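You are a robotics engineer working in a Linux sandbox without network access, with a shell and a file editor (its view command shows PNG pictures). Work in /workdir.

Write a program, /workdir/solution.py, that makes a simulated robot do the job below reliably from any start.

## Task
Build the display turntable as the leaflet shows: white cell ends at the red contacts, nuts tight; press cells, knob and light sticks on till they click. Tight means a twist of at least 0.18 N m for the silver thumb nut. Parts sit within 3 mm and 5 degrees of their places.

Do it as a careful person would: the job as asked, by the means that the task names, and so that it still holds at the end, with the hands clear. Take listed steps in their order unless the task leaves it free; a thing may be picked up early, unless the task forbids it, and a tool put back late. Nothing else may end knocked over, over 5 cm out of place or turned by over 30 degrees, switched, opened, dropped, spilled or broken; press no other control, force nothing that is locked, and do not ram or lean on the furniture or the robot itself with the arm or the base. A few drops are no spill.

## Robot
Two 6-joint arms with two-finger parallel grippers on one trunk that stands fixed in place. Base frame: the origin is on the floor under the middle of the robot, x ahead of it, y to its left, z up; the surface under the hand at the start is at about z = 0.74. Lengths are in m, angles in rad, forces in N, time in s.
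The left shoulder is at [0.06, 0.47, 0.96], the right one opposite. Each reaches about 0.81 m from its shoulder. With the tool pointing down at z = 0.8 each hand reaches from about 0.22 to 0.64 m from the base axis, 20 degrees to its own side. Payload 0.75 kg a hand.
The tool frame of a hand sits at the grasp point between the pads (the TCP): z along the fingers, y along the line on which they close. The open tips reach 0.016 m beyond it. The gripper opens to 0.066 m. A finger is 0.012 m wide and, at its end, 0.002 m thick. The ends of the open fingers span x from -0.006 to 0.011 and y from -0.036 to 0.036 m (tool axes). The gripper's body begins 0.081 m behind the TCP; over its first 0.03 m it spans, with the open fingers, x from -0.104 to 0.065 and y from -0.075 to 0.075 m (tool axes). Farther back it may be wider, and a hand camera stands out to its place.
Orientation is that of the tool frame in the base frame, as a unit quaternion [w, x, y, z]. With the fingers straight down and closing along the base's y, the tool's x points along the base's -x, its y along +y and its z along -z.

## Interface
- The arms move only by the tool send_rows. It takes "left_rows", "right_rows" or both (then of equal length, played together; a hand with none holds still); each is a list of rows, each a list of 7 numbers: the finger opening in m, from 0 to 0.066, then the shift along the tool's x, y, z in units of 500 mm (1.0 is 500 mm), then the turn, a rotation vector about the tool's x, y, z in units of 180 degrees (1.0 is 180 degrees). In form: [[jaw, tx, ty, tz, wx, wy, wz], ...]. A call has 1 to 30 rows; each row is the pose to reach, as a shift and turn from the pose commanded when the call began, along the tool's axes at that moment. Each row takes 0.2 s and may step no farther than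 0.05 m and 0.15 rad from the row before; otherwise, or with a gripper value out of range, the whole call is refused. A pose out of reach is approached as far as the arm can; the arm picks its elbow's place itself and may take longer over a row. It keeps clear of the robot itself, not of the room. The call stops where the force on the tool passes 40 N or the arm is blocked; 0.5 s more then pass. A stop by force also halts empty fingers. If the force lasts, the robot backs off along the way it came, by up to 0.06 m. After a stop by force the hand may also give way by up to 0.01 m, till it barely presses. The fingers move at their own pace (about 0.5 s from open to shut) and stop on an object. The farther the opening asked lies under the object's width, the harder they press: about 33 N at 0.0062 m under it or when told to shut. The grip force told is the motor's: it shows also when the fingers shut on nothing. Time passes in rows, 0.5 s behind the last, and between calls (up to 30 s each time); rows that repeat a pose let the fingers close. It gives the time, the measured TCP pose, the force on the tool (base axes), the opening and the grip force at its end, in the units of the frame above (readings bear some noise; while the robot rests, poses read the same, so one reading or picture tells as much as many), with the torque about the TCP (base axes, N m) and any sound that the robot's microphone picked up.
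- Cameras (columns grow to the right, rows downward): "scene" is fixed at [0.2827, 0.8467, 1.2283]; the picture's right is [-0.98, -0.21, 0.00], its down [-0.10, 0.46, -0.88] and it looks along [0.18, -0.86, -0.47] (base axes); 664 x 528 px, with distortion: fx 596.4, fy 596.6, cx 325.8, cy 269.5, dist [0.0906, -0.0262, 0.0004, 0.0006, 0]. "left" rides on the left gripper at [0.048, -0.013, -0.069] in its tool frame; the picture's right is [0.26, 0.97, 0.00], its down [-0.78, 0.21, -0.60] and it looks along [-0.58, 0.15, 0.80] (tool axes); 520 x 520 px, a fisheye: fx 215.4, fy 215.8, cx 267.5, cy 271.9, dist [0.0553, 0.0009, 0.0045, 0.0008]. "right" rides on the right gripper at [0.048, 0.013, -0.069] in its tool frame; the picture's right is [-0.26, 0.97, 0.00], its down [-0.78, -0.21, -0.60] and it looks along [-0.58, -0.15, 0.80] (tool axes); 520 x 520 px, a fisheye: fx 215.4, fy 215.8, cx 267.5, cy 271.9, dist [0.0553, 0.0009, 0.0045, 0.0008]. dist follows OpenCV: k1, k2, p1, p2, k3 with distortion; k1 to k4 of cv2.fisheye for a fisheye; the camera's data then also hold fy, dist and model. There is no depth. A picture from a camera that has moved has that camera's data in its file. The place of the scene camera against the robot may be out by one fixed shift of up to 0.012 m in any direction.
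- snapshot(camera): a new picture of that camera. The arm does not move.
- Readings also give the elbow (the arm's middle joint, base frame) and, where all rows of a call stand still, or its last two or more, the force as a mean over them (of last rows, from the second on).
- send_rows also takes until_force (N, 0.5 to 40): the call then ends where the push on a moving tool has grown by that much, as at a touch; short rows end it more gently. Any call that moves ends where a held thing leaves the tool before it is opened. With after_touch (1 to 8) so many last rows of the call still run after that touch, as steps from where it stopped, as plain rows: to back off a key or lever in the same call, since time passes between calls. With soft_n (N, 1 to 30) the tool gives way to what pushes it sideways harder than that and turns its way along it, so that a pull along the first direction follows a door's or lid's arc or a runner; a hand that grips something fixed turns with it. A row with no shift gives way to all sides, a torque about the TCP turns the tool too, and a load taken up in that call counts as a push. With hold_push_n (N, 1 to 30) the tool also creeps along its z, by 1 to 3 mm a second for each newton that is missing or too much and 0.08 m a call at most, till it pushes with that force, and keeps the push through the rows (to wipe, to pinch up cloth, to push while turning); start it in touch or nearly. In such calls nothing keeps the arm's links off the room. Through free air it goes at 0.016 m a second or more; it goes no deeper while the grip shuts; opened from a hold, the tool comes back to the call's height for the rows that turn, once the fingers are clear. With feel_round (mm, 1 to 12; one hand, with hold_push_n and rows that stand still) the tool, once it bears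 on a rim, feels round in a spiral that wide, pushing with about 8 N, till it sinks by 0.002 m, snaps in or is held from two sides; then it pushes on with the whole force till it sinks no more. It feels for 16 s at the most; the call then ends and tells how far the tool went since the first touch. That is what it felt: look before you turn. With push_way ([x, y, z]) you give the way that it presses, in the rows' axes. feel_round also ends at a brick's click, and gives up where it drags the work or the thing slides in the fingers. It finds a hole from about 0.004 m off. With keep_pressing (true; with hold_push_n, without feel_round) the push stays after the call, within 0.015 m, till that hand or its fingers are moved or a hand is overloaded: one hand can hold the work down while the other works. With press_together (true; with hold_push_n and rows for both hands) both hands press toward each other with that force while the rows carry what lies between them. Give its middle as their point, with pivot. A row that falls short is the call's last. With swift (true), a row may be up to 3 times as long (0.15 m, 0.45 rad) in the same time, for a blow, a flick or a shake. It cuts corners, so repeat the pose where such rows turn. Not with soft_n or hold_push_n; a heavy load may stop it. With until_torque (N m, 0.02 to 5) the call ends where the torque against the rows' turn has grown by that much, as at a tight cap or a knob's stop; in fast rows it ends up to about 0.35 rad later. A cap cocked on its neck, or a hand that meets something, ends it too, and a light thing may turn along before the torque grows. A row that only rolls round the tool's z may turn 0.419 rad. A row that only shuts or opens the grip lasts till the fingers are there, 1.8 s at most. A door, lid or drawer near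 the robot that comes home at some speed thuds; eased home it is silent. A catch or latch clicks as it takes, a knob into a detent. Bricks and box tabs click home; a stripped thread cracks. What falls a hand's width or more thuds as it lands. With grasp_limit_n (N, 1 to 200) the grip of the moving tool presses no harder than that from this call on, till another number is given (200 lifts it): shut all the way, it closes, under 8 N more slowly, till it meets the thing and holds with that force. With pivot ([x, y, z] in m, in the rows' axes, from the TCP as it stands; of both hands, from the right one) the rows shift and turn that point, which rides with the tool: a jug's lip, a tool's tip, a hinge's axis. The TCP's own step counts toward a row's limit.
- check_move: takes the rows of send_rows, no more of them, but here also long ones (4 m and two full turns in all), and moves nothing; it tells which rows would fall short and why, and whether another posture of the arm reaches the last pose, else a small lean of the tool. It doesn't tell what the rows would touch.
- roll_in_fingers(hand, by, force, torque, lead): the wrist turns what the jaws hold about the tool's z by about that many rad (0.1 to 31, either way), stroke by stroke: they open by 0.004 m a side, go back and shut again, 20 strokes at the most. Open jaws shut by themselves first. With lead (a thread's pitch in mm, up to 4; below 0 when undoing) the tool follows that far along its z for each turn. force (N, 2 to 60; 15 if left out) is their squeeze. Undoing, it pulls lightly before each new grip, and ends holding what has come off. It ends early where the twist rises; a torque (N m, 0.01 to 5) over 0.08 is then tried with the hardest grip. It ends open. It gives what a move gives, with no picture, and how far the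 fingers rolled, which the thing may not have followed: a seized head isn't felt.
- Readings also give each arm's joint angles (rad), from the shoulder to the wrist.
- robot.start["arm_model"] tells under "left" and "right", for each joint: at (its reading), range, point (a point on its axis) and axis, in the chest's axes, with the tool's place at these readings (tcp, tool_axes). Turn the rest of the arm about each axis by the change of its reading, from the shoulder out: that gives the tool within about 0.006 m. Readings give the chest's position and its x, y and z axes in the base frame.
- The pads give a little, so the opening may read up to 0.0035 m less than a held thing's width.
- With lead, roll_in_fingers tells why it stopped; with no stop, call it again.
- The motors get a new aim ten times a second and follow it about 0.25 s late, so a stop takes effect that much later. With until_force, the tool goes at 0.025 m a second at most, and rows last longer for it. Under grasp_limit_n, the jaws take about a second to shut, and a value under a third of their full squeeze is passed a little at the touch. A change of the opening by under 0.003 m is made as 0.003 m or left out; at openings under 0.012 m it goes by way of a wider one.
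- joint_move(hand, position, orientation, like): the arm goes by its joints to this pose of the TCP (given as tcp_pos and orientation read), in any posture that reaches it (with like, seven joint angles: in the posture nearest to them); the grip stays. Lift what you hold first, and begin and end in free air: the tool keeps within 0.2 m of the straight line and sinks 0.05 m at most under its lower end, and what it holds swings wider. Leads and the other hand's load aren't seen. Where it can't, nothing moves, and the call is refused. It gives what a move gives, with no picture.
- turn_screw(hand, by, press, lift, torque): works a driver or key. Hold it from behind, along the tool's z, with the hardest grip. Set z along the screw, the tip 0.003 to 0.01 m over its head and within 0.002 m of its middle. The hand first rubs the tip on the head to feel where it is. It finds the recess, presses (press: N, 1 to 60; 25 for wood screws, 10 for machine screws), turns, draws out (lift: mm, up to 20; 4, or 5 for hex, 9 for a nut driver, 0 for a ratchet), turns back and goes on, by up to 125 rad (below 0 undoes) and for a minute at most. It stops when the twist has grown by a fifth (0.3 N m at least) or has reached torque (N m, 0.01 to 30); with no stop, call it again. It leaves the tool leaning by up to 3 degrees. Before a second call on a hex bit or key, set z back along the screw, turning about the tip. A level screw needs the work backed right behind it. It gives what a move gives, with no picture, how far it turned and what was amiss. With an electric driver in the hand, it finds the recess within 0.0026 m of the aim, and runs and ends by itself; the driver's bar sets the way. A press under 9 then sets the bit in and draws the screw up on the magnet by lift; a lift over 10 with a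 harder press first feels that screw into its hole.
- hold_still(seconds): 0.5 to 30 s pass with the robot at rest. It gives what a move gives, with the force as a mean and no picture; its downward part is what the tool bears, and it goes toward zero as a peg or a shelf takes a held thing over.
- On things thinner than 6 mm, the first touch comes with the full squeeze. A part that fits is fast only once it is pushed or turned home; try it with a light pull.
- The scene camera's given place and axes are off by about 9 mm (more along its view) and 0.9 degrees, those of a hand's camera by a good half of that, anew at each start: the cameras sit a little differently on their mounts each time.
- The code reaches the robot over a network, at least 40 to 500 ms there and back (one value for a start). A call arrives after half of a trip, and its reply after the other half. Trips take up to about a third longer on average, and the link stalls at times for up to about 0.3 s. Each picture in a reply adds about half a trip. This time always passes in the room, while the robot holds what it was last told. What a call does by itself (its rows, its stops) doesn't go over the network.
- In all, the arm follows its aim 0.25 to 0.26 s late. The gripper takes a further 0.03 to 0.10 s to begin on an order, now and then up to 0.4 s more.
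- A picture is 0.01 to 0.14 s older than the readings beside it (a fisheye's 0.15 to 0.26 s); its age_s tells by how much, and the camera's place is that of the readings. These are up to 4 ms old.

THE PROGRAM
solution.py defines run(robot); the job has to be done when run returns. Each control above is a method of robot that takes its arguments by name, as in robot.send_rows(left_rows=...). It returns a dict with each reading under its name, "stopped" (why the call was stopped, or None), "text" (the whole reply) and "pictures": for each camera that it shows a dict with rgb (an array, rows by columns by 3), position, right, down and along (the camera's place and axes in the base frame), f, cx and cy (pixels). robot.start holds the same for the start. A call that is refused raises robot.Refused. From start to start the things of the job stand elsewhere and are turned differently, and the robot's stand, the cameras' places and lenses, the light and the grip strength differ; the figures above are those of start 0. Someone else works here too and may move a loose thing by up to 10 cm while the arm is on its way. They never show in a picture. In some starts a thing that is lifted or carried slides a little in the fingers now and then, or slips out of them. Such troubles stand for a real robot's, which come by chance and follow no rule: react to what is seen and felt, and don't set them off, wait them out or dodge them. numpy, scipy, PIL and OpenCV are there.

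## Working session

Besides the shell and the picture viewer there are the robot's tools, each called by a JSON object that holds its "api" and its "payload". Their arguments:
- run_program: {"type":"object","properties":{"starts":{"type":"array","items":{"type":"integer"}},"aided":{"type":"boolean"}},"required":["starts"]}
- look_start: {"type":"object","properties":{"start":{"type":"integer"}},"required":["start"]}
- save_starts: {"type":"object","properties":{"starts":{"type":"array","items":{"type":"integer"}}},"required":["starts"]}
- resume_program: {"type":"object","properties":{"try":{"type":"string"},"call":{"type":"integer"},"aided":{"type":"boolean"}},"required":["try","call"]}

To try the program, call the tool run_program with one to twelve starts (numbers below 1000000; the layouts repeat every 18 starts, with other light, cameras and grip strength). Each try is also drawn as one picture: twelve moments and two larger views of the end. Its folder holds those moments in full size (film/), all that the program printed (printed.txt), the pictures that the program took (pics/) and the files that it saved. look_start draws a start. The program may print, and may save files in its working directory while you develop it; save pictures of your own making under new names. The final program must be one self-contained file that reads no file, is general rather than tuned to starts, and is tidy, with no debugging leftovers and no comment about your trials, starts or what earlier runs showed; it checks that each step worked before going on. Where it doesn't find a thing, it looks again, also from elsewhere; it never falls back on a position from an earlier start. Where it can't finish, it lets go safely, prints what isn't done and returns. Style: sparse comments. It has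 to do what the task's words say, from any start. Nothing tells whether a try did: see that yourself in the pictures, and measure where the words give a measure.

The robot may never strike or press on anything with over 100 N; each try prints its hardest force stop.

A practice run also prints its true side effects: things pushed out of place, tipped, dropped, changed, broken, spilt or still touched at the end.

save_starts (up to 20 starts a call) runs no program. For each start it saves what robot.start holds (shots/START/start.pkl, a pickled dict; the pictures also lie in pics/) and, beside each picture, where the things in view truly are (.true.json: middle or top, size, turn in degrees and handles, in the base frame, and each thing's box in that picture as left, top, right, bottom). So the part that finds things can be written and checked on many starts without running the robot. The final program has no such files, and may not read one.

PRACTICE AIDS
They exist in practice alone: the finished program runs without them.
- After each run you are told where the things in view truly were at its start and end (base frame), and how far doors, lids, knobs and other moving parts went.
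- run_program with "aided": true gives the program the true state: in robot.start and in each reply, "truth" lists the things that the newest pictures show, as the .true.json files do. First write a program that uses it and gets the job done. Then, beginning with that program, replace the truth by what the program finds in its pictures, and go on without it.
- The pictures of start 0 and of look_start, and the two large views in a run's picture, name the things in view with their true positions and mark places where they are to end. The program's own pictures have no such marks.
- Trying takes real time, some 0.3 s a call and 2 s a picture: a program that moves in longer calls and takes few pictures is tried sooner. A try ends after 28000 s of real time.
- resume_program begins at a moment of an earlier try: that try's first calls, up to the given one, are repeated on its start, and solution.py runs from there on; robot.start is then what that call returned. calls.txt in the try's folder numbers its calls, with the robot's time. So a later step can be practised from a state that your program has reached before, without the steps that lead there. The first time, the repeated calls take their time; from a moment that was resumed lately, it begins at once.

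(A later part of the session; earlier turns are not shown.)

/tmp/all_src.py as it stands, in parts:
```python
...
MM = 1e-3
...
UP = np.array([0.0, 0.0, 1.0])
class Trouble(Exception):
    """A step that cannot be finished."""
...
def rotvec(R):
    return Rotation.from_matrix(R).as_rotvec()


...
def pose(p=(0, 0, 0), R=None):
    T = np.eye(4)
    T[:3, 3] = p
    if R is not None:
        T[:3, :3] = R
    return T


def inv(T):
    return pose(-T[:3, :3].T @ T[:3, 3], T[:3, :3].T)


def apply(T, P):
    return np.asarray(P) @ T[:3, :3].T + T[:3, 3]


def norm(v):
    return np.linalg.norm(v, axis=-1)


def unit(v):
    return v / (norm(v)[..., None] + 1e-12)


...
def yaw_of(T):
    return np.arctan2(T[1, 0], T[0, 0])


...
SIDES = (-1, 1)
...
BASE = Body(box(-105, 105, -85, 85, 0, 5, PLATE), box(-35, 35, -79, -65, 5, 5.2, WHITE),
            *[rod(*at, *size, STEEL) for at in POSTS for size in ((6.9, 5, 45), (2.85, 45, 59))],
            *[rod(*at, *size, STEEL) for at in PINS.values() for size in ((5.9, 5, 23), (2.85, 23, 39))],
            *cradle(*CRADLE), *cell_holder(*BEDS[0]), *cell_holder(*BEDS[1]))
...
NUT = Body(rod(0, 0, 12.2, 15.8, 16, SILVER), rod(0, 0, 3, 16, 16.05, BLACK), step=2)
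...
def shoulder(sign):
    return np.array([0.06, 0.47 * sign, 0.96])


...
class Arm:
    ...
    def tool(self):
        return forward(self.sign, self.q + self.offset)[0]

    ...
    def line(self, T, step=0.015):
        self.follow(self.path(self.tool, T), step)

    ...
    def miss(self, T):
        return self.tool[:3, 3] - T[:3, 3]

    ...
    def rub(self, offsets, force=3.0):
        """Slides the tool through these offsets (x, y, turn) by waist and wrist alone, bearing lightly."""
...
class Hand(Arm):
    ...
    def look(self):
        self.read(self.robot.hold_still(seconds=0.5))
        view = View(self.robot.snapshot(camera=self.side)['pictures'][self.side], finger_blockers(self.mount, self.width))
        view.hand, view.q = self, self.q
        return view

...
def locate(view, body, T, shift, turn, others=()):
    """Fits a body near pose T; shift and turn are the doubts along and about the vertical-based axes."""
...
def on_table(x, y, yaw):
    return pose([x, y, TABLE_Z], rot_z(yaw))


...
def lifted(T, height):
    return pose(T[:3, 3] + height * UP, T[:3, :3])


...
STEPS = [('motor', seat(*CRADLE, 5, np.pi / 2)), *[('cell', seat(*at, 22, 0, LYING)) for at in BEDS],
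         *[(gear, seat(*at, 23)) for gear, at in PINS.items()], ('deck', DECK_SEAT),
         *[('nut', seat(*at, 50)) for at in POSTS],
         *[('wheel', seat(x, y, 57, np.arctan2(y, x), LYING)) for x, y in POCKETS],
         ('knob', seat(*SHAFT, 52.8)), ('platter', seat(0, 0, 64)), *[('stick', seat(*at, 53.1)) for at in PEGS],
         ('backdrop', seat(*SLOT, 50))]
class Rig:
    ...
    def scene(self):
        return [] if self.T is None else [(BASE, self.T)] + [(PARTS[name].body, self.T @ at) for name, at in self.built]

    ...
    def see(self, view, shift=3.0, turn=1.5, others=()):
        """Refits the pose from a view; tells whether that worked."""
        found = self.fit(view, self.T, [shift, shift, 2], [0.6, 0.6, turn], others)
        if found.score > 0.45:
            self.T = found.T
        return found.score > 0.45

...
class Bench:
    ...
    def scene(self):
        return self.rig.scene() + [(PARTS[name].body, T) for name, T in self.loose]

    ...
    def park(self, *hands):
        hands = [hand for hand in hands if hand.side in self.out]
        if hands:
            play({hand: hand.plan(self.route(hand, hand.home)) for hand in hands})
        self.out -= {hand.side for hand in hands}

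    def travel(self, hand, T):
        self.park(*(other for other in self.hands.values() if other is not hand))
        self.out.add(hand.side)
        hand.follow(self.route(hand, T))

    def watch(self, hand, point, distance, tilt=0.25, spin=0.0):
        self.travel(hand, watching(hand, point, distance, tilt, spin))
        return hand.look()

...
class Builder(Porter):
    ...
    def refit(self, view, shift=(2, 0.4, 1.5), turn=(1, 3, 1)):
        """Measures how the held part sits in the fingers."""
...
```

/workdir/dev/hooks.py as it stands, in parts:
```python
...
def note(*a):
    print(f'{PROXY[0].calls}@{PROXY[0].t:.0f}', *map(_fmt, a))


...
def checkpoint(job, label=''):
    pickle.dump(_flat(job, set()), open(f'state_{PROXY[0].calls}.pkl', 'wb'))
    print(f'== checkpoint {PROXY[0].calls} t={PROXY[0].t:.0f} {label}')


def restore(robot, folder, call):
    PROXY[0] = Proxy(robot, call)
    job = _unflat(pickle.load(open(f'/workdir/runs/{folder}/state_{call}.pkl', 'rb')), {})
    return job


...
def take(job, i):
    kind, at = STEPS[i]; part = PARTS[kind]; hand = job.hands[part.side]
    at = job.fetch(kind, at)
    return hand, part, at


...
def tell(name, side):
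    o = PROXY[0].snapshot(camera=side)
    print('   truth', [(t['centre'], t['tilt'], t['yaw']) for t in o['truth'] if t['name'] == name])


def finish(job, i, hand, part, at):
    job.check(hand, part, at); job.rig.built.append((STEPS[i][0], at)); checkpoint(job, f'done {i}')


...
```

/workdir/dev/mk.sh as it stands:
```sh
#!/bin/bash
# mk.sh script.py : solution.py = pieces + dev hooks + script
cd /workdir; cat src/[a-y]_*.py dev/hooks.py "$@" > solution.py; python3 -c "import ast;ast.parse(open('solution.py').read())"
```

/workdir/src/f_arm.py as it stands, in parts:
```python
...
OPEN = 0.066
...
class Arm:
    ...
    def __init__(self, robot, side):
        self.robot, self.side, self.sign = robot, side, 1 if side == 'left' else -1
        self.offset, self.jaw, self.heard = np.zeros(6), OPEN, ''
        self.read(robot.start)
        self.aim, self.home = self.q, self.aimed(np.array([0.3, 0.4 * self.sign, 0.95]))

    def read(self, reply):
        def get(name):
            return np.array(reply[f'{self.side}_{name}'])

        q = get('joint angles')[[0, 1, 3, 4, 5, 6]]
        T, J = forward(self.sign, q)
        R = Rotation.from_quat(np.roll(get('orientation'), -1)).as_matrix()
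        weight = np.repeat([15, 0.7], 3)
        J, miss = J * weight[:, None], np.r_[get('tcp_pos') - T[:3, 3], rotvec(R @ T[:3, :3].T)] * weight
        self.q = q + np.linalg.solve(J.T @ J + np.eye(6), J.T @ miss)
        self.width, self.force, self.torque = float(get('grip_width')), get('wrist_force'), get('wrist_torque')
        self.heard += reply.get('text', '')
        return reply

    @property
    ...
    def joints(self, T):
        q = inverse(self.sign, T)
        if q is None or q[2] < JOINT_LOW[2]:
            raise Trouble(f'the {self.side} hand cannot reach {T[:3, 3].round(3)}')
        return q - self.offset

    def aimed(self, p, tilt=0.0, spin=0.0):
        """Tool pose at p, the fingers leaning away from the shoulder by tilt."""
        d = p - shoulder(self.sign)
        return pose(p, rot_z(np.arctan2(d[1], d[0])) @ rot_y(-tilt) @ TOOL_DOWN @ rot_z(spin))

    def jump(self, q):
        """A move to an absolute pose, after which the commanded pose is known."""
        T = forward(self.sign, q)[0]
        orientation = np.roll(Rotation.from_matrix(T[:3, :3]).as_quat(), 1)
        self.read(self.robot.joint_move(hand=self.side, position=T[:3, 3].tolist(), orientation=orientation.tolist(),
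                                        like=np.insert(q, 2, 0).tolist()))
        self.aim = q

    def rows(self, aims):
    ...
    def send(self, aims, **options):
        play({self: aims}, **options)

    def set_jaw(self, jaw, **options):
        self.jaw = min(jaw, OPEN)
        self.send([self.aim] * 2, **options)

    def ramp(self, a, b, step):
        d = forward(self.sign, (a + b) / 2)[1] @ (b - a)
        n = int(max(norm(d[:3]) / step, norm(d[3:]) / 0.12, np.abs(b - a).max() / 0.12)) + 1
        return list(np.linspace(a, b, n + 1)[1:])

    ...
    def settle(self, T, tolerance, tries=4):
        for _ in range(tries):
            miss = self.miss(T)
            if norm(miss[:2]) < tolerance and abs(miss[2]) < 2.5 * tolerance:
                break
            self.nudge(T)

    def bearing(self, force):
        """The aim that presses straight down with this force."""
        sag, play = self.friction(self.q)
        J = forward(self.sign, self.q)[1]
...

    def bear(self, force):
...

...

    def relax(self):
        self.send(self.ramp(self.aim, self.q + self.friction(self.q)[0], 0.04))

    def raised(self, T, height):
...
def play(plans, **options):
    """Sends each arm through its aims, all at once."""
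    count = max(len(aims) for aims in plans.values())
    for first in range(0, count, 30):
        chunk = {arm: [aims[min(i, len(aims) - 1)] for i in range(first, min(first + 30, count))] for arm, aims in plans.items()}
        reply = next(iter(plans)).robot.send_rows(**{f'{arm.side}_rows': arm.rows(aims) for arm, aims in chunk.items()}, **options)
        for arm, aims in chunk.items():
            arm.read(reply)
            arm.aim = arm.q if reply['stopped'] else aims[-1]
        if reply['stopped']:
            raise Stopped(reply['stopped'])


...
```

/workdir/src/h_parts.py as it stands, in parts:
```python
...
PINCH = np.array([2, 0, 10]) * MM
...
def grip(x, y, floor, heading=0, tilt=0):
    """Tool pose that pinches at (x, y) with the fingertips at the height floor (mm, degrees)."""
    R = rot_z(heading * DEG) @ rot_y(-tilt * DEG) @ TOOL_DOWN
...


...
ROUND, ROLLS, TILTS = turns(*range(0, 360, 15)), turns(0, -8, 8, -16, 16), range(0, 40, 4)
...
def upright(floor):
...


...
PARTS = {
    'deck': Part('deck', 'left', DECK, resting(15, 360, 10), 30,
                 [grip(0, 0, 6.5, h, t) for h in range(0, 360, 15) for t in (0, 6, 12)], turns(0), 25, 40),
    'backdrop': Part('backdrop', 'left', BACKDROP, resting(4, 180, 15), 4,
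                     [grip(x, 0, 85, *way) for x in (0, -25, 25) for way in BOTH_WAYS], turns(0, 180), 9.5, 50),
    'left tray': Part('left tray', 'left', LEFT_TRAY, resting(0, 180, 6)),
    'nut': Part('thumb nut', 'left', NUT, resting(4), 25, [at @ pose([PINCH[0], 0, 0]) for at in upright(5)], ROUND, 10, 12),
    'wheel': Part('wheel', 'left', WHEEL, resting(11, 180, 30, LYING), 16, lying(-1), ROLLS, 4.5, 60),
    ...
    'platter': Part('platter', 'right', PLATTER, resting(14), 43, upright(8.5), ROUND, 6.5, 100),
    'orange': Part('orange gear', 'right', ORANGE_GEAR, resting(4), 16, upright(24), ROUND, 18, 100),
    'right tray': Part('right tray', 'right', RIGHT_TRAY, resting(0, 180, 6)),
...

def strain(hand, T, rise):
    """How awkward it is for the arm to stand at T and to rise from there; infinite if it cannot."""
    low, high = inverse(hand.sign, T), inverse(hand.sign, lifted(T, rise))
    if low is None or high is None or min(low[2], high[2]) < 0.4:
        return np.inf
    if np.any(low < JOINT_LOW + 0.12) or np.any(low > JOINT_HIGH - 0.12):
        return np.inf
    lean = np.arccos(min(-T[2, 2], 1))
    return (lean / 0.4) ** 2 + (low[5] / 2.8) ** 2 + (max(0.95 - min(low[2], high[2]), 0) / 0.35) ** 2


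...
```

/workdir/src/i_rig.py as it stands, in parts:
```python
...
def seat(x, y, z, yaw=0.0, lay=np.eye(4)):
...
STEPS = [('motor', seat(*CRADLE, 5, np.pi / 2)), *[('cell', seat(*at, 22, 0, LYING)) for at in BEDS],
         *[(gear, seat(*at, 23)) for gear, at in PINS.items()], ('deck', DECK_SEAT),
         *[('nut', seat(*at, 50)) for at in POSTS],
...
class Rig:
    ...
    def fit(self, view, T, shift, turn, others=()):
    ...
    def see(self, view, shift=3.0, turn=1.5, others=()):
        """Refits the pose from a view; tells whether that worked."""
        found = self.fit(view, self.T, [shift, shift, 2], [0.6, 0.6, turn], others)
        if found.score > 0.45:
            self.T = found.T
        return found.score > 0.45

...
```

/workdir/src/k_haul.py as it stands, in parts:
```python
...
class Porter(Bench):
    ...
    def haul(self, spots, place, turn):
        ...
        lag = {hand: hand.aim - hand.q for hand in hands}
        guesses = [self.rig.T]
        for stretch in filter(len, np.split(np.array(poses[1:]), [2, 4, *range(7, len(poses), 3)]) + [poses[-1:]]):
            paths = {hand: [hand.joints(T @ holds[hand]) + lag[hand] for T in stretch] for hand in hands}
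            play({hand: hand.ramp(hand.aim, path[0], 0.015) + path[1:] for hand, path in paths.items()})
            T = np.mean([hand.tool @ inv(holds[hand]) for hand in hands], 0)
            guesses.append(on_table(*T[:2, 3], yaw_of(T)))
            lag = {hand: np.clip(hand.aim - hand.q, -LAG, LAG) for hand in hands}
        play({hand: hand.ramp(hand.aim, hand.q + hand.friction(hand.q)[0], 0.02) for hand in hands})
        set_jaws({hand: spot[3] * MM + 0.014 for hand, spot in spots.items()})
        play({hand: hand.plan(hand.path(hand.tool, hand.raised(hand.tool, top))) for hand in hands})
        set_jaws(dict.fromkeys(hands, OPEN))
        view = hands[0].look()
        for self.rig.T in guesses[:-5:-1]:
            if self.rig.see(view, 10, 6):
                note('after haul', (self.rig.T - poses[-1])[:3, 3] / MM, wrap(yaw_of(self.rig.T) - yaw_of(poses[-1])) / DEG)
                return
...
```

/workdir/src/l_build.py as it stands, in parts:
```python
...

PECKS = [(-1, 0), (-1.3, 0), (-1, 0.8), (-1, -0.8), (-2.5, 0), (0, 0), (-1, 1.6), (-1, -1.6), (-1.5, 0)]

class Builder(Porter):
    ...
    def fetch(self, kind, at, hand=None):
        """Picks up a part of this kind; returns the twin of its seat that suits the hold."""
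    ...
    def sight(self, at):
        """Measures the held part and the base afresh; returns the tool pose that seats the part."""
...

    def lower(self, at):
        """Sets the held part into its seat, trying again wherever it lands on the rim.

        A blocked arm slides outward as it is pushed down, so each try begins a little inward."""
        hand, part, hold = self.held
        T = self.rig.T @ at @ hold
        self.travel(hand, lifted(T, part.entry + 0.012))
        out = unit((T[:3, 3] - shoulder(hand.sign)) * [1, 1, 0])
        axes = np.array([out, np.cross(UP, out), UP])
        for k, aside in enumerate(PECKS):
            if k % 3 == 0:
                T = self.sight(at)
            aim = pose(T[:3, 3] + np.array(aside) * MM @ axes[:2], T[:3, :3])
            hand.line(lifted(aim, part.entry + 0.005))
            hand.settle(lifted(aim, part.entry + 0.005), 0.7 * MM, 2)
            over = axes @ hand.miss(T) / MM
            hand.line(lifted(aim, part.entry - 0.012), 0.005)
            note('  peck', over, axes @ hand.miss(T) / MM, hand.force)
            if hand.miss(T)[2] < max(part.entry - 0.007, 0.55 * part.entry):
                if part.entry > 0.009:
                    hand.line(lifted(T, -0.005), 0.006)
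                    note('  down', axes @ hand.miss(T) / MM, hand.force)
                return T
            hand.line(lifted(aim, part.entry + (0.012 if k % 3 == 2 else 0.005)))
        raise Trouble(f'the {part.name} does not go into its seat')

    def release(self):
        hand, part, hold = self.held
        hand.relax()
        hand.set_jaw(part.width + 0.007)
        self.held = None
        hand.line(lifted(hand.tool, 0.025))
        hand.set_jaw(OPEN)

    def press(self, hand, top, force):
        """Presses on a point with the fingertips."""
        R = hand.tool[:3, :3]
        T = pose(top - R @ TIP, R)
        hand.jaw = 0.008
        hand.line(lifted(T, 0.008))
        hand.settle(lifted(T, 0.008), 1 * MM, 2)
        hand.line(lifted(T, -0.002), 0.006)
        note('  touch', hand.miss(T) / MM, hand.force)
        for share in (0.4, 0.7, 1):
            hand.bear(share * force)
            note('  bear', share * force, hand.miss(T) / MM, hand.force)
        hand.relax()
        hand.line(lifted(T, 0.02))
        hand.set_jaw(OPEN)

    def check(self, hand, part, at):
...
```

View /workdir/dev/m1.png

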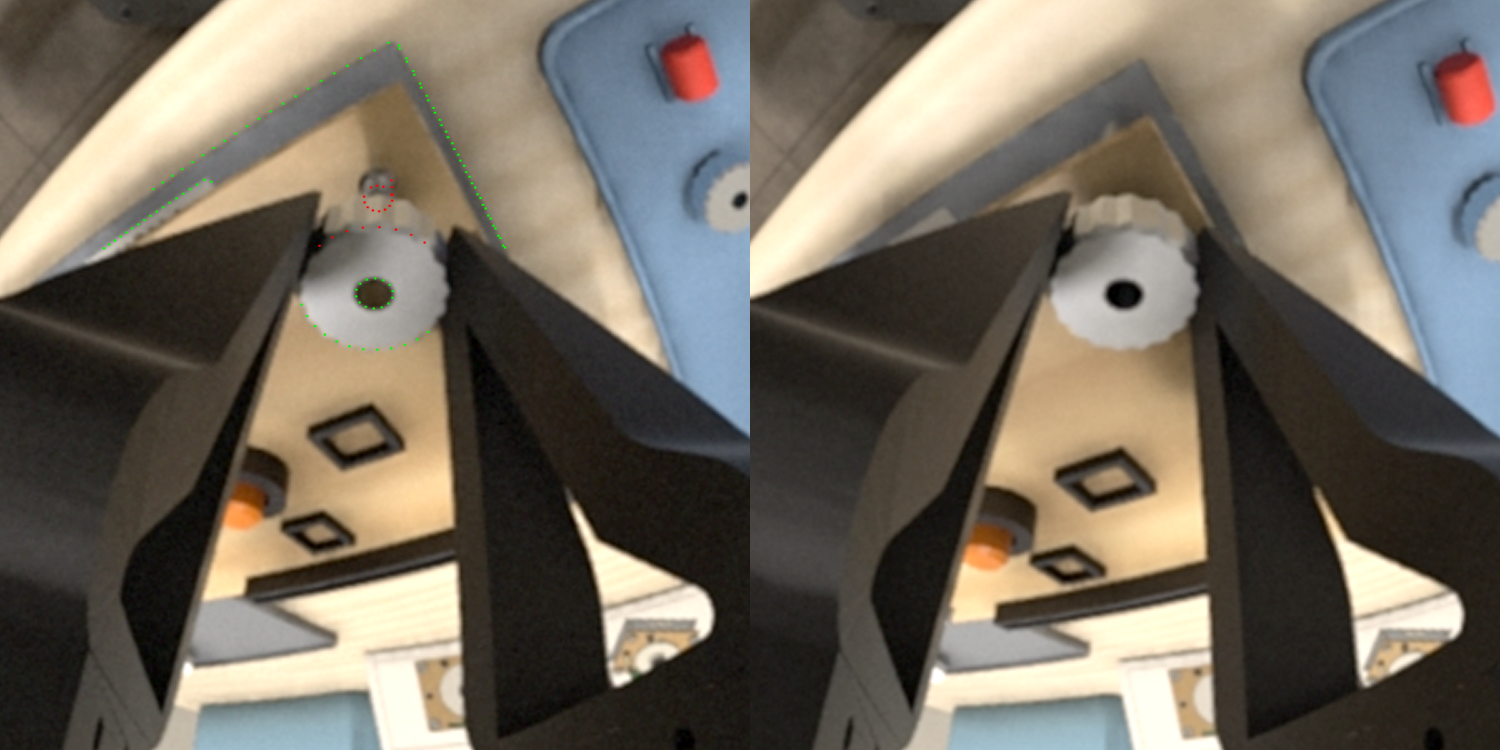

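```bash
cd /workdir && cat > dev/x7.py <<'E'


def main(robot):
    job = restore(robot, '030_start0', 337); hand, part, hold = job.held
    at = min((STEPS[7][1] @ t for t in part.twins), key=lambda a: norm(rotvec((job.rig.T @ a @ hold)[:3, :3].T @ hand.tool[:3, :3])))
    for k in range(8):
        hand.line(lifted(job.rig.T @ at @ hold, 20 * MM))
        v = hand.look(); job.refit(v); hold = job.held[2]
        f = locate(v, BASE, job.rig.T, [2, 2, 0.5], [.3, .3, 1], job.rig.scene()[1:] + [(NUT, hand.tool @ inv(hold))]); job.rig.T = f.T
        T = job.rig.T @ at @ hold
        out = unit((T[:3, 3] - shoulder(hand.sign)) * [1, 1, 0]); A = np.array([out, np.cross(UP, out), UP])
        aim = pose(T[:3, 3] + np.array([-2, [0, 1, -1, 0][k // 2]]) * MM @ A[:2], T[:3, :3])
        hand.line(lifted(aim, 12 * MM), 0.004)
        hand.line(lifted(aim, 7.5 * MM), 0.004); P = [A @ hand.miss(T) / MM]; F = [hand.force[2]]
        for d in (1.5, 1.5, 1.5):
            hand.rub([[*(out * d * MM)[:2], 0]], 2.0 if k % 2 else 4.0); P.append(A @ hand.miss(T) / MM); F.append(hand.force[2])
            if P[-1][2] < 7.2: break
        note(f.score, (job.rig.T @ at)[:3, 3] / MM, *P, np.array(F))
E
dev/mk.sh dev/x7.py
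```

```text
(no output)
```

{"api": "resume_program", "payload": {"try": "030_start0", "call": 337, "aided": true}}

```text
start 0: the program ran to its end; ended at 633 s after 55 calls; force stops 0; side effects: tt nut1 is still touched; picture: runs/036_start0/film.png
truly, at the start (base frame, m): turntable base middle [0.47, 0.033, 0.77], turned -87.0 degrees; gear motor middle [0.435, -0.25, 0.757], turned 0.0 degrees; green gear middle [0.51, -0.172, 0.754], turned -90.0 degrees; blue gear middle [0.435, -0.172, 0.754], turned -90.0 degrees; orange gear middle [0.593, -0.172, 0.768], turned -90.0 degrees; plywood deck middle [0.516, 0.316, 0.763], turned -92.0 degrees; red wheel middle [0.354, 0.411, 0.751], turned -92.0 degrees; red wheel middle [0.352, 0.351, 0.751], turned -92.0 degrees; red wheel middle [0.35, 0.291, 0.751], turned -92.0 degrees; red wheel middle [0.348, 0.231, 0.751], turned -92.0 degrees; round platter middle [0.562, -0.329, 0.767], turned 91.0 degrees; green backdrop middle [0.634, 0.313, 0.794], turned -92.0 degrees; round cell middle [0.354, -0.205, 0.757], turned -90.0 degrees; round cell middle [0.354, -0.305, 0.757], turned -90.0 degrees; silver thumb nut middle [0.398, 0.41, 0.752], turned -92.0 degrees; silver thumb nut middle [0.397, 0.35, 0.752], turned -92.0 degrees
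truly, at the end (base frame, m): turntable base middle [0.364, 0.057, 0.77], turned -95.0 degrees; gear motor middle [0.354, -0.01, 0.759], turned -5.0 degrees; orange gear middle [0.364, 0.057, 0.788], turned -65.0 degrees; plywood deck middle [0.365, 0.057, 0.794], turned -95.0 degrees; red wheel middle [0.354, 0.411, 0.751], turned -92.0 degrees; red wheel middle [0.352, 0.351, 0.751], turned -92.0 degrees; red wheel middle [0.35, 0.291, 0.751], turned -92.0 degrees; red wheel middle [0.348, 0.231, 0.751], turned -92.0 degrees; round platter middle [0.562, -0.329, 0.767], turned 91.0 degrees; green backdrop middle [0.634, 0.313, 0.794], turned -92.0 degrees; round cell middle [0.348, 0.127, 0.763], turned -96.0 degrees; round cell middle [0.391, 0.123, 0.763], turned -95.0 degrees; silver thumb nut middle [0.398, 0.41, 0.752], turned -92.0 degrees; silver thumb nut middle [0.304, 0.153, 0.806], turned -118.0 degrees; silver thumb nut middle [0.395, 0.29, 0.752], turned -92.0 degrees; silver thumb nut middle [0.393, 0.23, 0.752], turned -92.0 degrees
340@572   in hand 0.765 34 [-0.2 -0.1 0.2] [0.1 0.0 0.0]
345@578 0.791 [311.3 144.7 789.8] [-2.3 1.0 8.2] [-2.0 1.1 8.2] [-1.7 1.2 8.2] [-0.4 0.0 5.8] [6.7 8.4 10.0 5.2]
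348@581   in hand 0.795 34 [0.0 0.1 0.3] [0.1 1.9 -0.1]
351@586 0.803 [309.8 145.8 789.7] [-1.9 0.7 8.1] [-0.2 0.4 5.8] [4.6 4.3]
354@588   in hand 0.772 35 [-0.4 -0.0 0.4] [0.1 1.3 -0.0]
357@593 0.624 [307.6 146.9 789.5] [-1.5 1.1 9.1] [-0.5 0.9 5.8] [2.4 0.9]
360@595   in hand 0.782 36 [-0.3 0.0 0.2] [0.1 1.1 -0.0]
364@601 0.766 [307.0 149.0 789.4] [-0.4 0.6 8.8] [0.9 1.1 7.8] [0.6 0.1 5.9] [2.3 5.4 4.3]
367@603   in hand 0.767 37 [0.1 0.0 0.3] [0.1 1.2 -0.0]
371@609 0.674 [305.4 150.2 789.4] [-1.3 -1.1 8.7] [-0.2 -0.9 8.1] [0.3 0.0 6.0] [2.8 7.5 7.1]
374@611   in hand 0.773 38 [-0.1 0.0 0.4] [0.1 1.3 -0.0]
379@618 0.622 [303.1 151.5 789.2] [-2.1 -1.0 8.2] [-1.7 -1.0 8.0] [-1.0 -1.0 7.9] [0.3 -0.9 8.1] [4.0 12.0 9.4 6.6]
382@620   in hand 0.795 38 [-0.1 -0.0 0.1] [0.1 0.1 -0.0]
386@625 0.56 [303.2 151.6 789.2] [-1.9 0.8 8.0] [-1.7 0.9 7.9] [-0.1 0.8 5.7] [6.4 8.4 4.4]
389@628   in hand 0.794 38 [-0.3 -0.0 0.1] [0.1 1.3 -0.0]
392@633 0.614 [300.8 152.5 788.9] [-1.1 0.7 8.3] [0.2 0.6 6.9] [5.9 1.6]
```

```bash
cd /workdir
python3 - <<'E'
p='src/f_arm.py'; s=open(p).read()
s=s.replace("self.offset, self.jaw, self.heard = np.zeros(6), OPEN, ''","self.offset, self.jaw, self.heard, self.lost = np.zeros(6), OPEN, '', True")
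s=s.replace("        self.heard += reply.get('text', '')\n        return reply\n","        self.heard += str(reply.get('heard', ''))\n")
s=s.replace('''                                        like=np.insert(q, 2, 0).tolist()))
        self.aim = q
''','''                                        like=np.insert(q, 2, 0).tolist()))
        self.aim, self.lost = q, False
''')
s=s.replace('''            arm.aim = arm.q if reply['stopped'] else aims[-1]
''','''            arm.aim, arm.lost = (arm.q + arm.friction(arm.q)[0], True) if reply['stopped'] else (aims[-1], arm.lost)
''')
s=s.replace('''    def relax(self):
        self.send(self.ramp(self.aim, self.q + self.friction(self.q)[0], 0.04))
''','''    def slack(self):
        return self.q + self.friction(self.q)[0]

    def relax(self):
        self.send(self.ramp(self.aim, self.slack(), 0.04))

    def roll(self, angle, aim):
        """Turns the last joint to this angle while the others keep this aim."""
        angles = np.linspace(self.aim[5], angle, int(abs(angle - self.aim[5]) / 0.4) + 2)
        self.send([np.r_[aim[:5], a] for a in angles])
''').replace("(arm.q + arm.friction(arm.q)[0], True)","(arm.slack(), True)")
open(p,'w').write(s)

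p='src/k_haul.py'; s=open(p).read()
s=s.replace("hand.q + hand.friction(hand.q)[0]","hand.slack()")
open(p,'w').write(s)

p='src/i_rig.py'; s=open(p).read()
s=s.replace("seat(*at, 23)","seat(*at, 24)")
s=s.replace("found = self.fit(view, self.T, [shift, shift, 2], [0.6, 0.6, turn], others)","found = self.fit(view, on_table(*self.T[:2, 3], yaw_of(self.T)), [shift, shift, 0.8], [0.4, 0.4, turn], others)")
open(p,'w').write(s)

p='src/h_parts.py'; s=open(p).read()
s=s.replace("ROUND, 18, 100)","ROUND, 17, 100)")
s=s.replace("[at @ pose([PINCH[0], 0, 0]) for at in upright(5)], ROUND, 10, 12)","[grip(0, 0, 4) @ pose([PINCH[0], 0, 0])], ROUND, 9, 12)")
open(p,'w').write(s)

p='src/l_build.py'; s=open(p).read()
s=s.replace("PECKS = [(-1, 0), (-1.3, 0), (-1, 0.8), (-1, -0.8), (-2.5, 0), (0, 0), (-1, 1.6), (-1, -1.6), (-1.5, 0)]",
"PECKS = np.array([(-1, 0), (-1, 0), (-1.5, 0.9), (-1.5, -0.9), (-2.5, 0), (0.5, 0), (-1.5, 1.8), (-1.5, -1.8), (-1, 0), (-1, 0)]) * MM\nTURN, PITCH = 2 * np.pi, 1 * MM")
a=s.index("    def lower(self, at):"); b=s.index("    def release(self):")
s=s[:a]+'''    def feel(self, hand, T, axes, line, depth):
        """Slides the part over its seat, along a line that points away from the shoulder; true once it sinks."""
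        way = -1 if axes[0] @ hand.miss(T) > 0.5 * MM else 1
        for _ in range(5):
            along, across, height = axes @ hand.miss(T)
            if height < depth or along * way > 1.8 * MM:
                break
            hand.rub([[*(np.array([way * 1.4 * MM, np.clip(line - across, -MM, MM)]) @ axes[:2, :2]), 0]])
            note('    rub', axes @ hand.miss(T) / MM, hand.force)
        return hand.miss(T)[2] < depth

    def lower(self, at):
        """Sets the held part into its seat, feeling for it wherever it lands on the rim."""
        hand, part, hold = self.held
        T = self.rig.T @ at @ hold
        self.travel(hand, lifted(T, part.entry + 0.012))
        out = unit((T[:3, 3] - shoulder(hand.sign)) * [1, 1, 0])
        axes = np.array([out, np.cross(UP, out), UP])
        for k, aside in enumerate(PECKS):
            if k % 2 == 0:
                T = self.sight(at)
            aim = pose(T[:3, 3] + aside @ axes[:2], T[:3, :3])
            hand.line(lifted(aim, part.entry + 0.004))
            hand.settle(lifted(aim, part.entry + 0.004), 1.2 * MM, 1)
            over = axes @ hand.miss(T) / MM
            hand.line(lifted(aim, part.entry - 0.004), 0.004)
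            note('  peck', over, axes @ hand.miss(T) / MM, hand.force)
            if self.feel(hand, T, axes, aside[1], part.entry - 2 * MM):
                return T
            hand.line(lifted(hand.tool, 0.013 if k % 2 else 0.005))
        raise Trouble(f'the {part.name} does not go into its seat')

    def sink(self, hand, T):
        """Lets the part down the rest of the way, as its seat guides it."""
        if hand.miss(T)[2] > 3 * MM:
            hand.line(lifted(hand.tool, -hand.miss(T)[2]), 0.005)
            note('  down', hand.miss(T) / MM, hand.force)
        for force in (4, 6, 8):
            if hand.miss(T)[2] > 1 * MM:
                hand.bear(force)
                note('  sink', hand.miss(T) / MM, hand.force)

    def screw(self, hand, turns):
        """Turns the held nut, which is so many turns from its seat, until it is tight.

        Near the end it goes in small steps, since a tight nut is wrung out of the fingers."""
        first, last, left = 2.0 * hand.sign, -2.9 * hand.sign, turns * TURN
        centre, aim, friction = hand.tool[:3, 3], hand.bearing(3), []
        while left > -2.5 * TURN:
            while abs(last - hand.aim[5]) > 0.05:
                side, before = hand.tool[:3, 1], hand.q[5]
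                centre = centre + side * (side @ (hand.tool[:3, 3] - centre))
                hand.roll(hand.aim[5] - hand.sign * min(max(left - 0.9 * TURN, 0.2), abs(last - hand.aim[5])), aim)
                left -= abs(hand.q[5] - before)
                centre[2] -= abs(hand.q[5] - before) / TURN * PITCH
                twist = hand.torque[2]
                note('    turn', left / TURN, (hand.tool[:3, 3] - centre) / MM, hand.force, twist, hand.aim[5] - hand.q[5], hand.width / MM)
                if twist > 0.34:
                    return
            side = hand.tool[:3, 1]
            centre = centre + side * (side @ (hand.tool[:3, 3] - centre))
            hand.set_jaw(0.034)
            hand.roll(first, hand.slack())
            hand.settle(hand.aimed(centre, 0, -hand.sign * first), 0.8 * MM, 3)
            hand.set_jaw(0)
            aim = hand.slack()
        raise Trouble('the nut does not come tight')

'''+s[b:]
open(p,'w').write(s)
E
cat > dev/x7.py <<'E'


def main(robot):
    job = restore(robot, '030_start0', 323)
    for h in job.hands.values(): h.lost = False
    h = job.hands['left']; print(h.aimed(np.array([.4,.1,.8]), 0, 1.0)[:3, 0], h.joints(h.aimed(np.array([.4,.1,.8]), 0, 1.0)))
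    for i in (7, 8):
        hand, part, at = take(job, i)
        T = job.lower(at); checkpoint(job, 'sunk')
        job.screw(hand, 6.2); job.release(); finish(job, i, hand, part, at); tell('silver thumb nut', 'left')
E
dev/mk.sh dev/x7.py
```

```text
(no output)
```

{"api": "resume_program", "payload": {"try": "030_start0", "call": 323, "aided": true}}

```text
start 0: the program ran to its end; ended at 882 s after 208 calls; force stops 0; side effects: none; picture: runs/037_start0/film.png
truly, at the start (base frame, m): turntable base middle [0.47, 0.033, 0.77], turned -87.0 degrees; gear motor middle [0.435, -0.25, 0.757], turned 0.0 degrees; green gear middle [0.51, -0.172, 0.754], turned -90.0 degrees; blue gear middle [0.435, -0.172, 0.754], turned -90.0 degrees; orange gear middle [0.593, -0.172, 0.768], turned -90.0 degrees; plywood deck middle [0.516, 0.316, 0.763], turned -92.0 degrees; red wheel middle [0.354, 0.411, 0.751], turned -92.0 degrees; red wheel middle [0.352, 0.351, 0.751], turned -92.0 degrees; red wheel middle [0.35, 0.291, 0.751], turned -92.0 degrees; red wheel middle [0.348, 0.231, 0.751], turned -92.0 degrees; round platter middle [0.562, -0.329, 0.767], turned 91.0 degrees; green backdrop middle [0.634, 0.313, 0.794], turned -92.0 degrees; round cell middle [0.354, -0.205, 0.757], turned -90.0 degrees; round cell middle [0.354, -0.305, 0.757], turned -90.0 degrees; silver thumb nut middle [0.398, 0.41, 0.752], turned -92.0 degrees; silver thumb nut middle [0.397, 0.35, 0.752], turned -92.0 degrees
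truly, at the end (base frame, m): turntable base middle [0.371, 0.049, 0.77], turned -95.0 degrees; gear motor middle [0.361, -0.017, 0.759], turned -5.0 degrees; orange gear middle [0.371, 0.049, 0.788], turned -65.0 degrees; plywood deck middle [0.372, 0.049, 0.794], turned -96.0 degrees; red wheel middle [0.354, 0.411, 0.751], turned -92.0 degrees; red wheel middle [0.352, 0.351, 0.751], turned -92.0 degrees; red wheel middle [0.35, 0.291, 0.751], turned -92.0 degrees; red wheel middle [0.348, 0.231, 0.751], turned -92.0 degrees; round platter middle [0.562, -0.329, 0.767], turned 91.0 degrees; green backdrop middle [0.634, 0.313, 0.794], turned -92.0 degrees; round cell middle [0.356, 0.119, 0.763], turned -96.0 degrees; round cell middle [0.4, 0.115, 0.763], turned -95.0 degrees; silver thumb nut middle [0.447, 0.133, 0.799], turned -127.0 degrees; silver thumb nut middle [0.312, 0.145, 0.799], turned -149.0 degrees; silver thumb nut middle [0.395, 0.29, 0.752], turned -92.0 degrees; silver thumb nut middle [0.393, 0.23, 0.752], turned -92.0 degrees
1     turn 0.901 [-0.6 0.3 -0.4] [-4.7 5.2 -2.0] 0.1 -0.013 23.1
492@832     turn 0.868 [-0.6 0.1 -0.3] [-2.8 2.2 -0.1] 0.14 -0.00586 23.1
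493@833     turn 0.837 [-0.4 0.3 -0.4] [4.0 -2.5 1.8] 0.11 -0.00981 23.1
494@835     turn 0.806 [-0.3 0.2 -0.5] [2.5 -2.3 1.6] 0.1 -0.0133 23.1
495@836     turn 0.774 [-0.2 0.3 -0.4] [0.1 -0.3 1.7] 0.08 -0.0138 23.1
496@837     turn 0.742 [-0.2 0.2 -0.5] [3.7 -2.9 0.8] 0.06 -0.0101 23.1
497@838     turn 0.71 [0.0 0.2 -0.4] [0.0 0.4 -0.1] 0.07 -0.0108 23.1
498@839     turn 0.678 [0.0 0.2 -0.4] [3.2 -1.1 0.3] 0.13 -0.0068 23.1
499@840     turn 0.646 [0.1 0.2 -0.4] [-0.9 0.7 -0.7] 0.07 -0.00616 23.1
500@842     turn 0.614 [0.1 0.2 -0.3] [0.9 -0.3 -0.9] 0.09 -0.00689 23.1
501@843     turn 0.582 [0.2 0.1 -0.4] [1.9 -0.9 -0.2] 0.08 -0.00511 23.1
502@844     turn 0.55 [0.0 0.1 -0.4] [-2.0 2.3 -3.3] 0.12 -0.00604 23.1
503@846     turn 0.518 [0.1 0.1 -0.5] [1.7 -1.4 -0.5] 0.06 -0.00508 23.1
504@847     turn 0.487 [-0.3 0.3 -0.4] [-3.7 2.8 -4.9] 0.09 -0.00619 23.1
505@848     turn 0.455 [0.1 -0.1 -0.5] [2.0 -1.2 0.4] 0.11 -0.00734 23.1
506@849     turn 0.423 [0.1 -0.1 -0.4] [2.8 -2.1 0.8] 0.04 -0.00647 23.1
507@850     turn 0.391 [0.0 -0.2 -0.4] [2.7 -2.1 -1.4] 0.11 -0.00599 23.1
508@852     turn 0.36 [-0.1 0.0 -0.4] [-1.6 1.7 -4.3] 0.11 -0.00827 23.1
509@853     turn 0.328 [-0.1 -0.2 -0.4] [-0.8 1.4 -1.7] 0.09 -0.00963 23.1
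513@861     turn 0.298 [-0.3 -0.7 -0.3] [3.8 -3.3 3.6] 0.03 -0.00573 23.1
514@862     turn 0.266 [-0.6 -0.6 -0.3] [-1.4 2.0 0.5] 0.09 -0.00693 23.1
515@864     turn 0.234 [-0.5 -0.5 -0.4] [2.7 -1.5 1.6] 0.09 -0.00504 23.1
516@865     turn 0.203 [-0.7 -0.4 -0.4] [1.5 -1.9 2.0] 0.1 -0.00988 23.1
517@866     turn 0.171 [-1.0 -0.2 -0.0] [-0.4 0.9 -0.7] 0.09 -0.00763 23.1
518@867     turn 0.139 [-1.0 -0.1 -0.1] [3.0 -1.6 1.1] 0.08 -0.01 23.1
519@868     turn 0.107 [-1.0 0.1 -0.1] [1.1 -0.4 0.2] 0.12 -0.00584 23.1
520@870     turn 0.0757 [-0.9 0.2 -0.0] [-0.3 0.9 1.8] 0.11 -0.0107 23.1
521@871     turn 0.044 [-0.7 0.6 -0.3] [0.9 -1.1 -0.1] 0.14 -0.0111 23.1
522@872     turn 0.0129 [-0.7 0.5 -0.3] [0.4 -1.0 -0.1] 0.16 -0.0159 23.1
523@873     turn -0.0194 [-0.4 0.5 -0.2] [-2.5 2.5 -0.2] 0.22 -0.0129 23.1
524@874     turn -0.0508 [-0.3 0.4 -0.2] [-2.2 1.0 1.4] 0.35 -0.0158 23.1
530@881   check True 0.871 45 [-1.1 -0.7 -0.6] [1.1 -0.4 0.0]
== checkpoint 530 t=881 done 8
   truth [([0.447, 0.133, 0.799], 0, -127.0), ([0.312, 0.145, 0.799], 0, -149.0), ([0.395, 0.29, 0.752], 0, -92.0), ([0.393, 0.23, 0.752], 0, -92.0)]
```

```bash
cd /workdir && awk '!($2=="turn" && $3>0.06 && $3<0.9)' runs/037_start0/printed.txt | cut -c1-130
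```

```text
[0.25 0.97 0.  ] [ 0.8   0.71  1.37  0.04  1.07 -1.04]
326@552 pick thumb nut 0.662 45 [-2.6 1.5 0.4] [0.1 -0.1 -0.0] lean 0.00567
331@559   gripped [-0.1 -1.0 -1.9] 23.1
335@565   in hand 0.774 34 [-1.3 -0.2 0.4] [-0.1 0.9 0.1]
335@565   base True 0.796 226 [1.8 0.4 2.1]
338@569   peck [-2.1 0.8 11.5] [0.2 0.8 8.4] [-0.5 2.2 7.4]
339@570     rub [1.9 0.7 8.5] [-0.3 2.0 9.4]
343@575   peck [-0.4 0.1 13.8] [-1.3 -0.4 5.9] [1.3 0.6 9.0]
== checkpoint 343 t=575 sunk
344@578     turn 5.74 [1.8 -2.1 -0.4] [3.5 -5.3 3.0] 0.11 -0.00814 23.1
351@591     turn 4.97 [1.2 -1.2 0.7] [-0.2 1.2 -4.1] 0.09 -0.015 23.1
358@604     turn 4.2 [1.0 -0.3 -0.2] [-1.4 2.0 -2.6] 0.05 -0.013 23.1
364@617     turn 3.43 [0.3 -0.5 1.4] [0.6 1.1 -3.1] 0.1 -0.011 23.1
369@628     turn 2.66 [1.1 -0.6 -0.8] [-0.2 1.3 -4.0] 0.09 -0.00294 23.1
376@642     turn 1.88 [1.3 -0.9 0.2] [1.0 0.0 -4.3] 0.08 -0.00811 23.1
381@653     turn 1.11 [0.9 -0.6 0.7] [0.3 0.6 -1.4] 0.08 -0.0132 23.1
388@664     turn 0.901 [-0.6 0.2 0.4] [0.2 1.5 0.0] 0.1 -0.012 23.1
421@707     turn 0.0569 [-0.9 0.9 0.9] [-2.9 3.9 0.0] 0.15 -0.0166 23.1
422@708     turn 0.0244 [-0.5 1.1 1.0] [-0.5 2.4 0.9] 0.17 -0.0119 23.1
423@709     turn -0.00668 [-0.5 0.9 1.0] [-3.2 3.0 -0.2] 0.26 -0.0169 23.1
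424@710     turn -0.038 [-0.2 0.6 1.0] [-2.4 2.0 0.4] 0.3 -0.0204 23.1
425@712     turn -0.07 [-0.4 0.0 1.4] [-1.1 1.0 0.9] 0.42 -0.0193 23.1
431@718   check True 0.649 45 [-0.9 -2.1 0.3] [-0.1 -0.2 0.0]
== checkpoint 431 t=718 done 7
   truth [([0.398, 0.41, 0.752], 0, -92.0), ([0.314, 0.145, 0.799], 0, -150.0), ([0.395, 0.29, 0.752], 0, -92.0), ([0.393, 0.23, 0
435@725 pick thumb nut 0.733 45 [-2.0 1.4 0.1] [-0.1 -0.0 0.0] lean 0.00569
440@732   gripped [-0.1 -0.5 -0.5] 23.1
444@738   in hand 0.647 34 [-1.2 -0.3 0.3] [0.0 1.4 0.1]
444@738   base True 0.8 331 [-0.2 -1.6 -0.3]
446@742   peck [-0.5 -0.5 12.9] [-0.3 0.3 7.8] [1.6 -0.7 7.8]
447@743     rub [0.4 0.3 7.4] [1.1 -0.2 10.6]
448@744     rub [0.9 0.1 7.3] [-2.1 1.6 10.1]
449@745     rub [1.0 0.1 7.3] [-4.1 5.1 8.5]
450@746     rub [3.1 -0.0 7.4] [0.0 0.3 7.2]
453@750   peck [-0.7 -1.0 12.7] [-0.9 0.3 6.0] [-1.2 -0.9 1.2]
== checkpoint 453 t=750 sunk
454@752     turn 5.73 [1.1 -1.0 -1.7] [3.2 -3.6 4.0] 0.05 -0.00812 23.1
459@764     turn 4.96 [0.4 -0.1 0.0] [1.9 -1.8 -1.5] 0.06 -0.00999 23.1
463@774     turn 4.18 [0.4 -0.0 -1.2] [1.3 -0.9 0.7] 0.08 -0.00833 23.1
470@787     turn 3.41 [0.5 0.1 0.9] [0.9 -1.4 -0.6] 0.09 -0.01 23.1
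475@798     turn 2.64 [0.9 -0.3 0.5] [1.4 -0.8 -0.5] 0.07 -0.00843 23.1
480@810     turn 1.86 [1.0 -0.2 1.1] [1.0 -0.3 -0.5] 0.1 -0.00809 23.1
486@822     turn 1.09 [0.9 -0.5 1.6] [0.4 -0.9 -0.2] 0.07 -0.0154 23.1
491@831     turn 0.901 [-0.6 0.3 -0.4] [-4.7 5.2 -2.0] 0.1 -0.013 23.1
521@871     turn 0.044 [-0.7 0.6 -0.3] [0.9 -1.1 -0.1] 0.14 -0.0111 23.1
522@872     turn 0.0129 [-0.7 0.5 -0.3] [0.4 -1.0 -0.1] 0.16 -0.0159 23.1
523@873     turn -0.0194 [-0.4 0.5 -0.2] [-2.5 2.5 -0.2] 0.22 -0.0129 23.1
524@874     turn -0.0508 [-0.3 0.4 -0.2] [-2.2 1.0 1.4] 0.35 -0.0158 23.1
530@881   check True 0.871 45 [-1.1 -0.7 -0.6] [1.1 -0.4 0.0]
== checkpoint 530 t=881 done 8
   truth [([0.447, 0.133, 0.799], 0, -127.0), ([0.312, 0.145, 0.799], 0, -149.0), ([0.395, 0.29, 0.752], 0, -92.0), ([0.393, 0.23,
```

```bash
cd /workdir
python3 - <<'E'
p='src/l_build.py'; s=open(p).read()
a=s.index("    def feel(self"); b=s.index("    def sink(self")
s=s[:a]+'''    def feel(self, hand, T, axes, line, entry):
        """Slides the part to and fro over its seat, bearing lightly; true once it sinks."""
        way = 1
        for k in range(9):
            along, across, height = axes @ hand.miss(T)
            self.rim = max(self.rim, hand.tool[2, 3])
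            if height < entry - 3.3 * MM or hand.tool[2, 3] < self.rim - 1.6 * MM:
                return True
            if along > 1.6 * MM:
                way = -1
            elif way < 0 and along < -2.2 * MM:
                break
            step = np.array([way * 1.4 * MM, np.clip(line - across, -MM, MM)]) * (k > 0)
            hand.rub([[*(step @ axes[:2, :2]), 0]])
            note('    rub', axes @ hand.miss(T) / MM, hand.force)
        return False

    def lower(self, at):
        """Sets the held part into its seat, feeling for it wherever it lands on the rim."""
        hand, part, hold = self.held
        T, self.rim = self.rig.T @ at @ hold, 0
        self.travel(hand, lifted(T, part.entry + 0.012))
        out = unit((T[:3, 3] - shoulder(hand.sign)) * [1, 1, 0])
        axes = np.array([out, np.cross(UP, out), UP])
        for k, aside in enumerate(PECKS):
            T = self.sight(at)
            aim = pose(T[:3, 3] + (aside - [1.5 * MM * (part.body is NUT), 0]) @ axes[:2], T[:3, :3])
            hand.line(lifted(aim, part.entry + 0.004))
            hand.settle(lifted(aim, part.entry + 0.004), 1.2 * MM, 1)
            over = axes @ hand.miss(T) / MM
            hand.line(lifted(aim, part.entry - 0.004), 0.004)
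            note('  peck', over, axes @ hand.miss(T) / MM, hand.force)
            if self.feel(hand, T, axes, aside[1], part.entry):
                return T
            hand.line(lifted(hand.tool, 0.013))
        raise Trouble(f'the {part.name} does not go into its seat')

'''+s[b:]
s=s.replace("PECKS = np.array([(-1, 0), (-1, 0), (-1.5, 0.9), (-1.5, -0.9), (-2.5, 0), (0.5, 0), (-1.5, 1.8), (-1.5, -1.8), (-1, 0), (-1, 0)]) * MM",
 "PECKS = np.array([(-0.7, 0), (-0.7, 0.8), (-0.7, -0.8), (-1.5, 0), (-1.5, 1.7), (-1.5, -1.7), (0.5, 0), (-0.7, 0)]) * MM")
a=s.index("    def screw(self"); b=s.index("    def release(self):")
s=s[:a]+'''    def screw(self, hand, left):
        """Turns the held nut, which is about this angle from its seat, until it is tight.

        Near the end it goes in small steps, since a tight nut is wrung out of the fingers."""
        first, last = 2.0 * hand.sign, -2.9 * hand.sign
        centre, aim, twists = hand.tool[:3, 3], hand.bearing(3), []
        while left > -3 * TURN:
            while True:
                side, before = hand.tool[:3, 1], hand.q[5]
                centre = centre + side * (side @ (hand.tool[:3, 3] - centre))
                if abs(last - hand.aim[5]) < 0.05:
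                    break
                rise = np.array(twists[-3:]) - np.median(twists[:7]) if twists else np.zeros(1)
                if rise[-1] > 0.27 or rise.min() > 0.2:
                    note('  tight', left / TURN, np.median(twists[:7]), np.array(twists[-5:]) * 100)
                    return
                step = max(left - 0.5 * TURN, 0.3 if rise[-1] < 0.08 else 0.15)
                hand.roll(hand.aim[5] - hand.sign * min(step, abs(last - hand.aim[5])), aim)
                left -= abs(hand.q[5] - before)
                centre[2] -= abs(hand.q[5] - before) / TURN * PITCH
                twists.append(hand.torque[2])
            hand.set_jaw(0.034)
            hand.roll(first, hand.slack())
            hand.settle(hand.aimed(centre, 0, -hand.sign * first), 0.8 * MM, 3)
            hand.set_jaw(0)
            if hand.width < 0.02:
                raise Trouble('the nut has come off its stud')
            aim = hand.slack()
        raise Trouble('the nut does not come tight')

    def hand_over(self):
        """Puts a nut down on the deck, where the right hand can take it."""
        spots = [seat(48 * i, 42 * j, 50) for i in SIDES for j in SIDES]
        at = self.fetch('nut', min(spots, key=lambda at: max(span(hand, self.rig.T @ at) for hand in self.hands.values())))
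        hand = self.held[0]
        self.travel(hand, lifted(self.rig.T @ at @ self.held[2], 0.02))
        T = self.sight(at)
        hand.line(T, 0.005)
        self.sink(hand, T)
        self.release()
        self.loose.insert(0, ('nut', self.rig.T @ at))

    def install(self, kind, at):
        part = PARTS[kind]
        hand = self.hands[part.side]
        if kind == 'nut' and span(hand, self.rig.T @ at) > max(span(self.hands['right'], self.rig.T @ at), 0.575):
            self.hand_over()
            hand = self.hands['right']
        if kind == 'deck':
            self.rig.see(self.watch(hand, self.rig.T[:3, 3], 0.22))
        at = self.fetch(kind, at, hand)
        hand.heard = ''
        T = self.lower(at)
        checkpoint(self, 'entered')
        if kind == 'nut':
            self.screw(hand, 6.25 * TURN)
        else:
            self.sink(hand, T)
        for force in (9, 13) if part.click else ():
            if not hand.heard:
                hand.bear(force)
                note('  push', hand.miss(T) / MM, hand.force)
        self.release()
        if part.click and not hand.heard:
            corners = apply(self.rig.T @ at, part.body.corners())
            self.press(hand, np.r_[corners[:, :2].mean(0), corners[:, 2].max()], 30)
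        self.check(hand, part, at)
        self.rig.built.append((kind, at))
        checkpoint(self, f'done {len(self.rig.built) - 1}')

'''+s[b:]
s=s.replace('''        for share in (0.4, 0.7, 1):
            hand.bear(share * force)
            note('  bear', share * force, hand.miss(T) / MM, hand.force)
''','''        for share in (0.4, 0.6, 0.8, 1):
            if not hand.heard:
                hand.bear(share * force)
                note('  bear', share * force, hand.miss(T) / MM, hand.force)
''')
open(p,'w').write(s)
p='src/h_parts.py'; s=open(p).read()
s=s.replace("def strain(","def span(hand, T):\n    return norm((T[:3, 3] - shoulder(hand.sign))[:2])\n\n\ndef strain(")
open(p,'w').write(s)
E
cat > dev/x7.py <<'E'


def main(robot):
    job = restore(robot, '037_start0', 530)
    for kind, at in STEPS[len(job.rig.built):]: job.install(kind, at)
    job.park(*job.hands.values())
E
dev/mk.sh dev/x7.py
```

```text
(no output)
```

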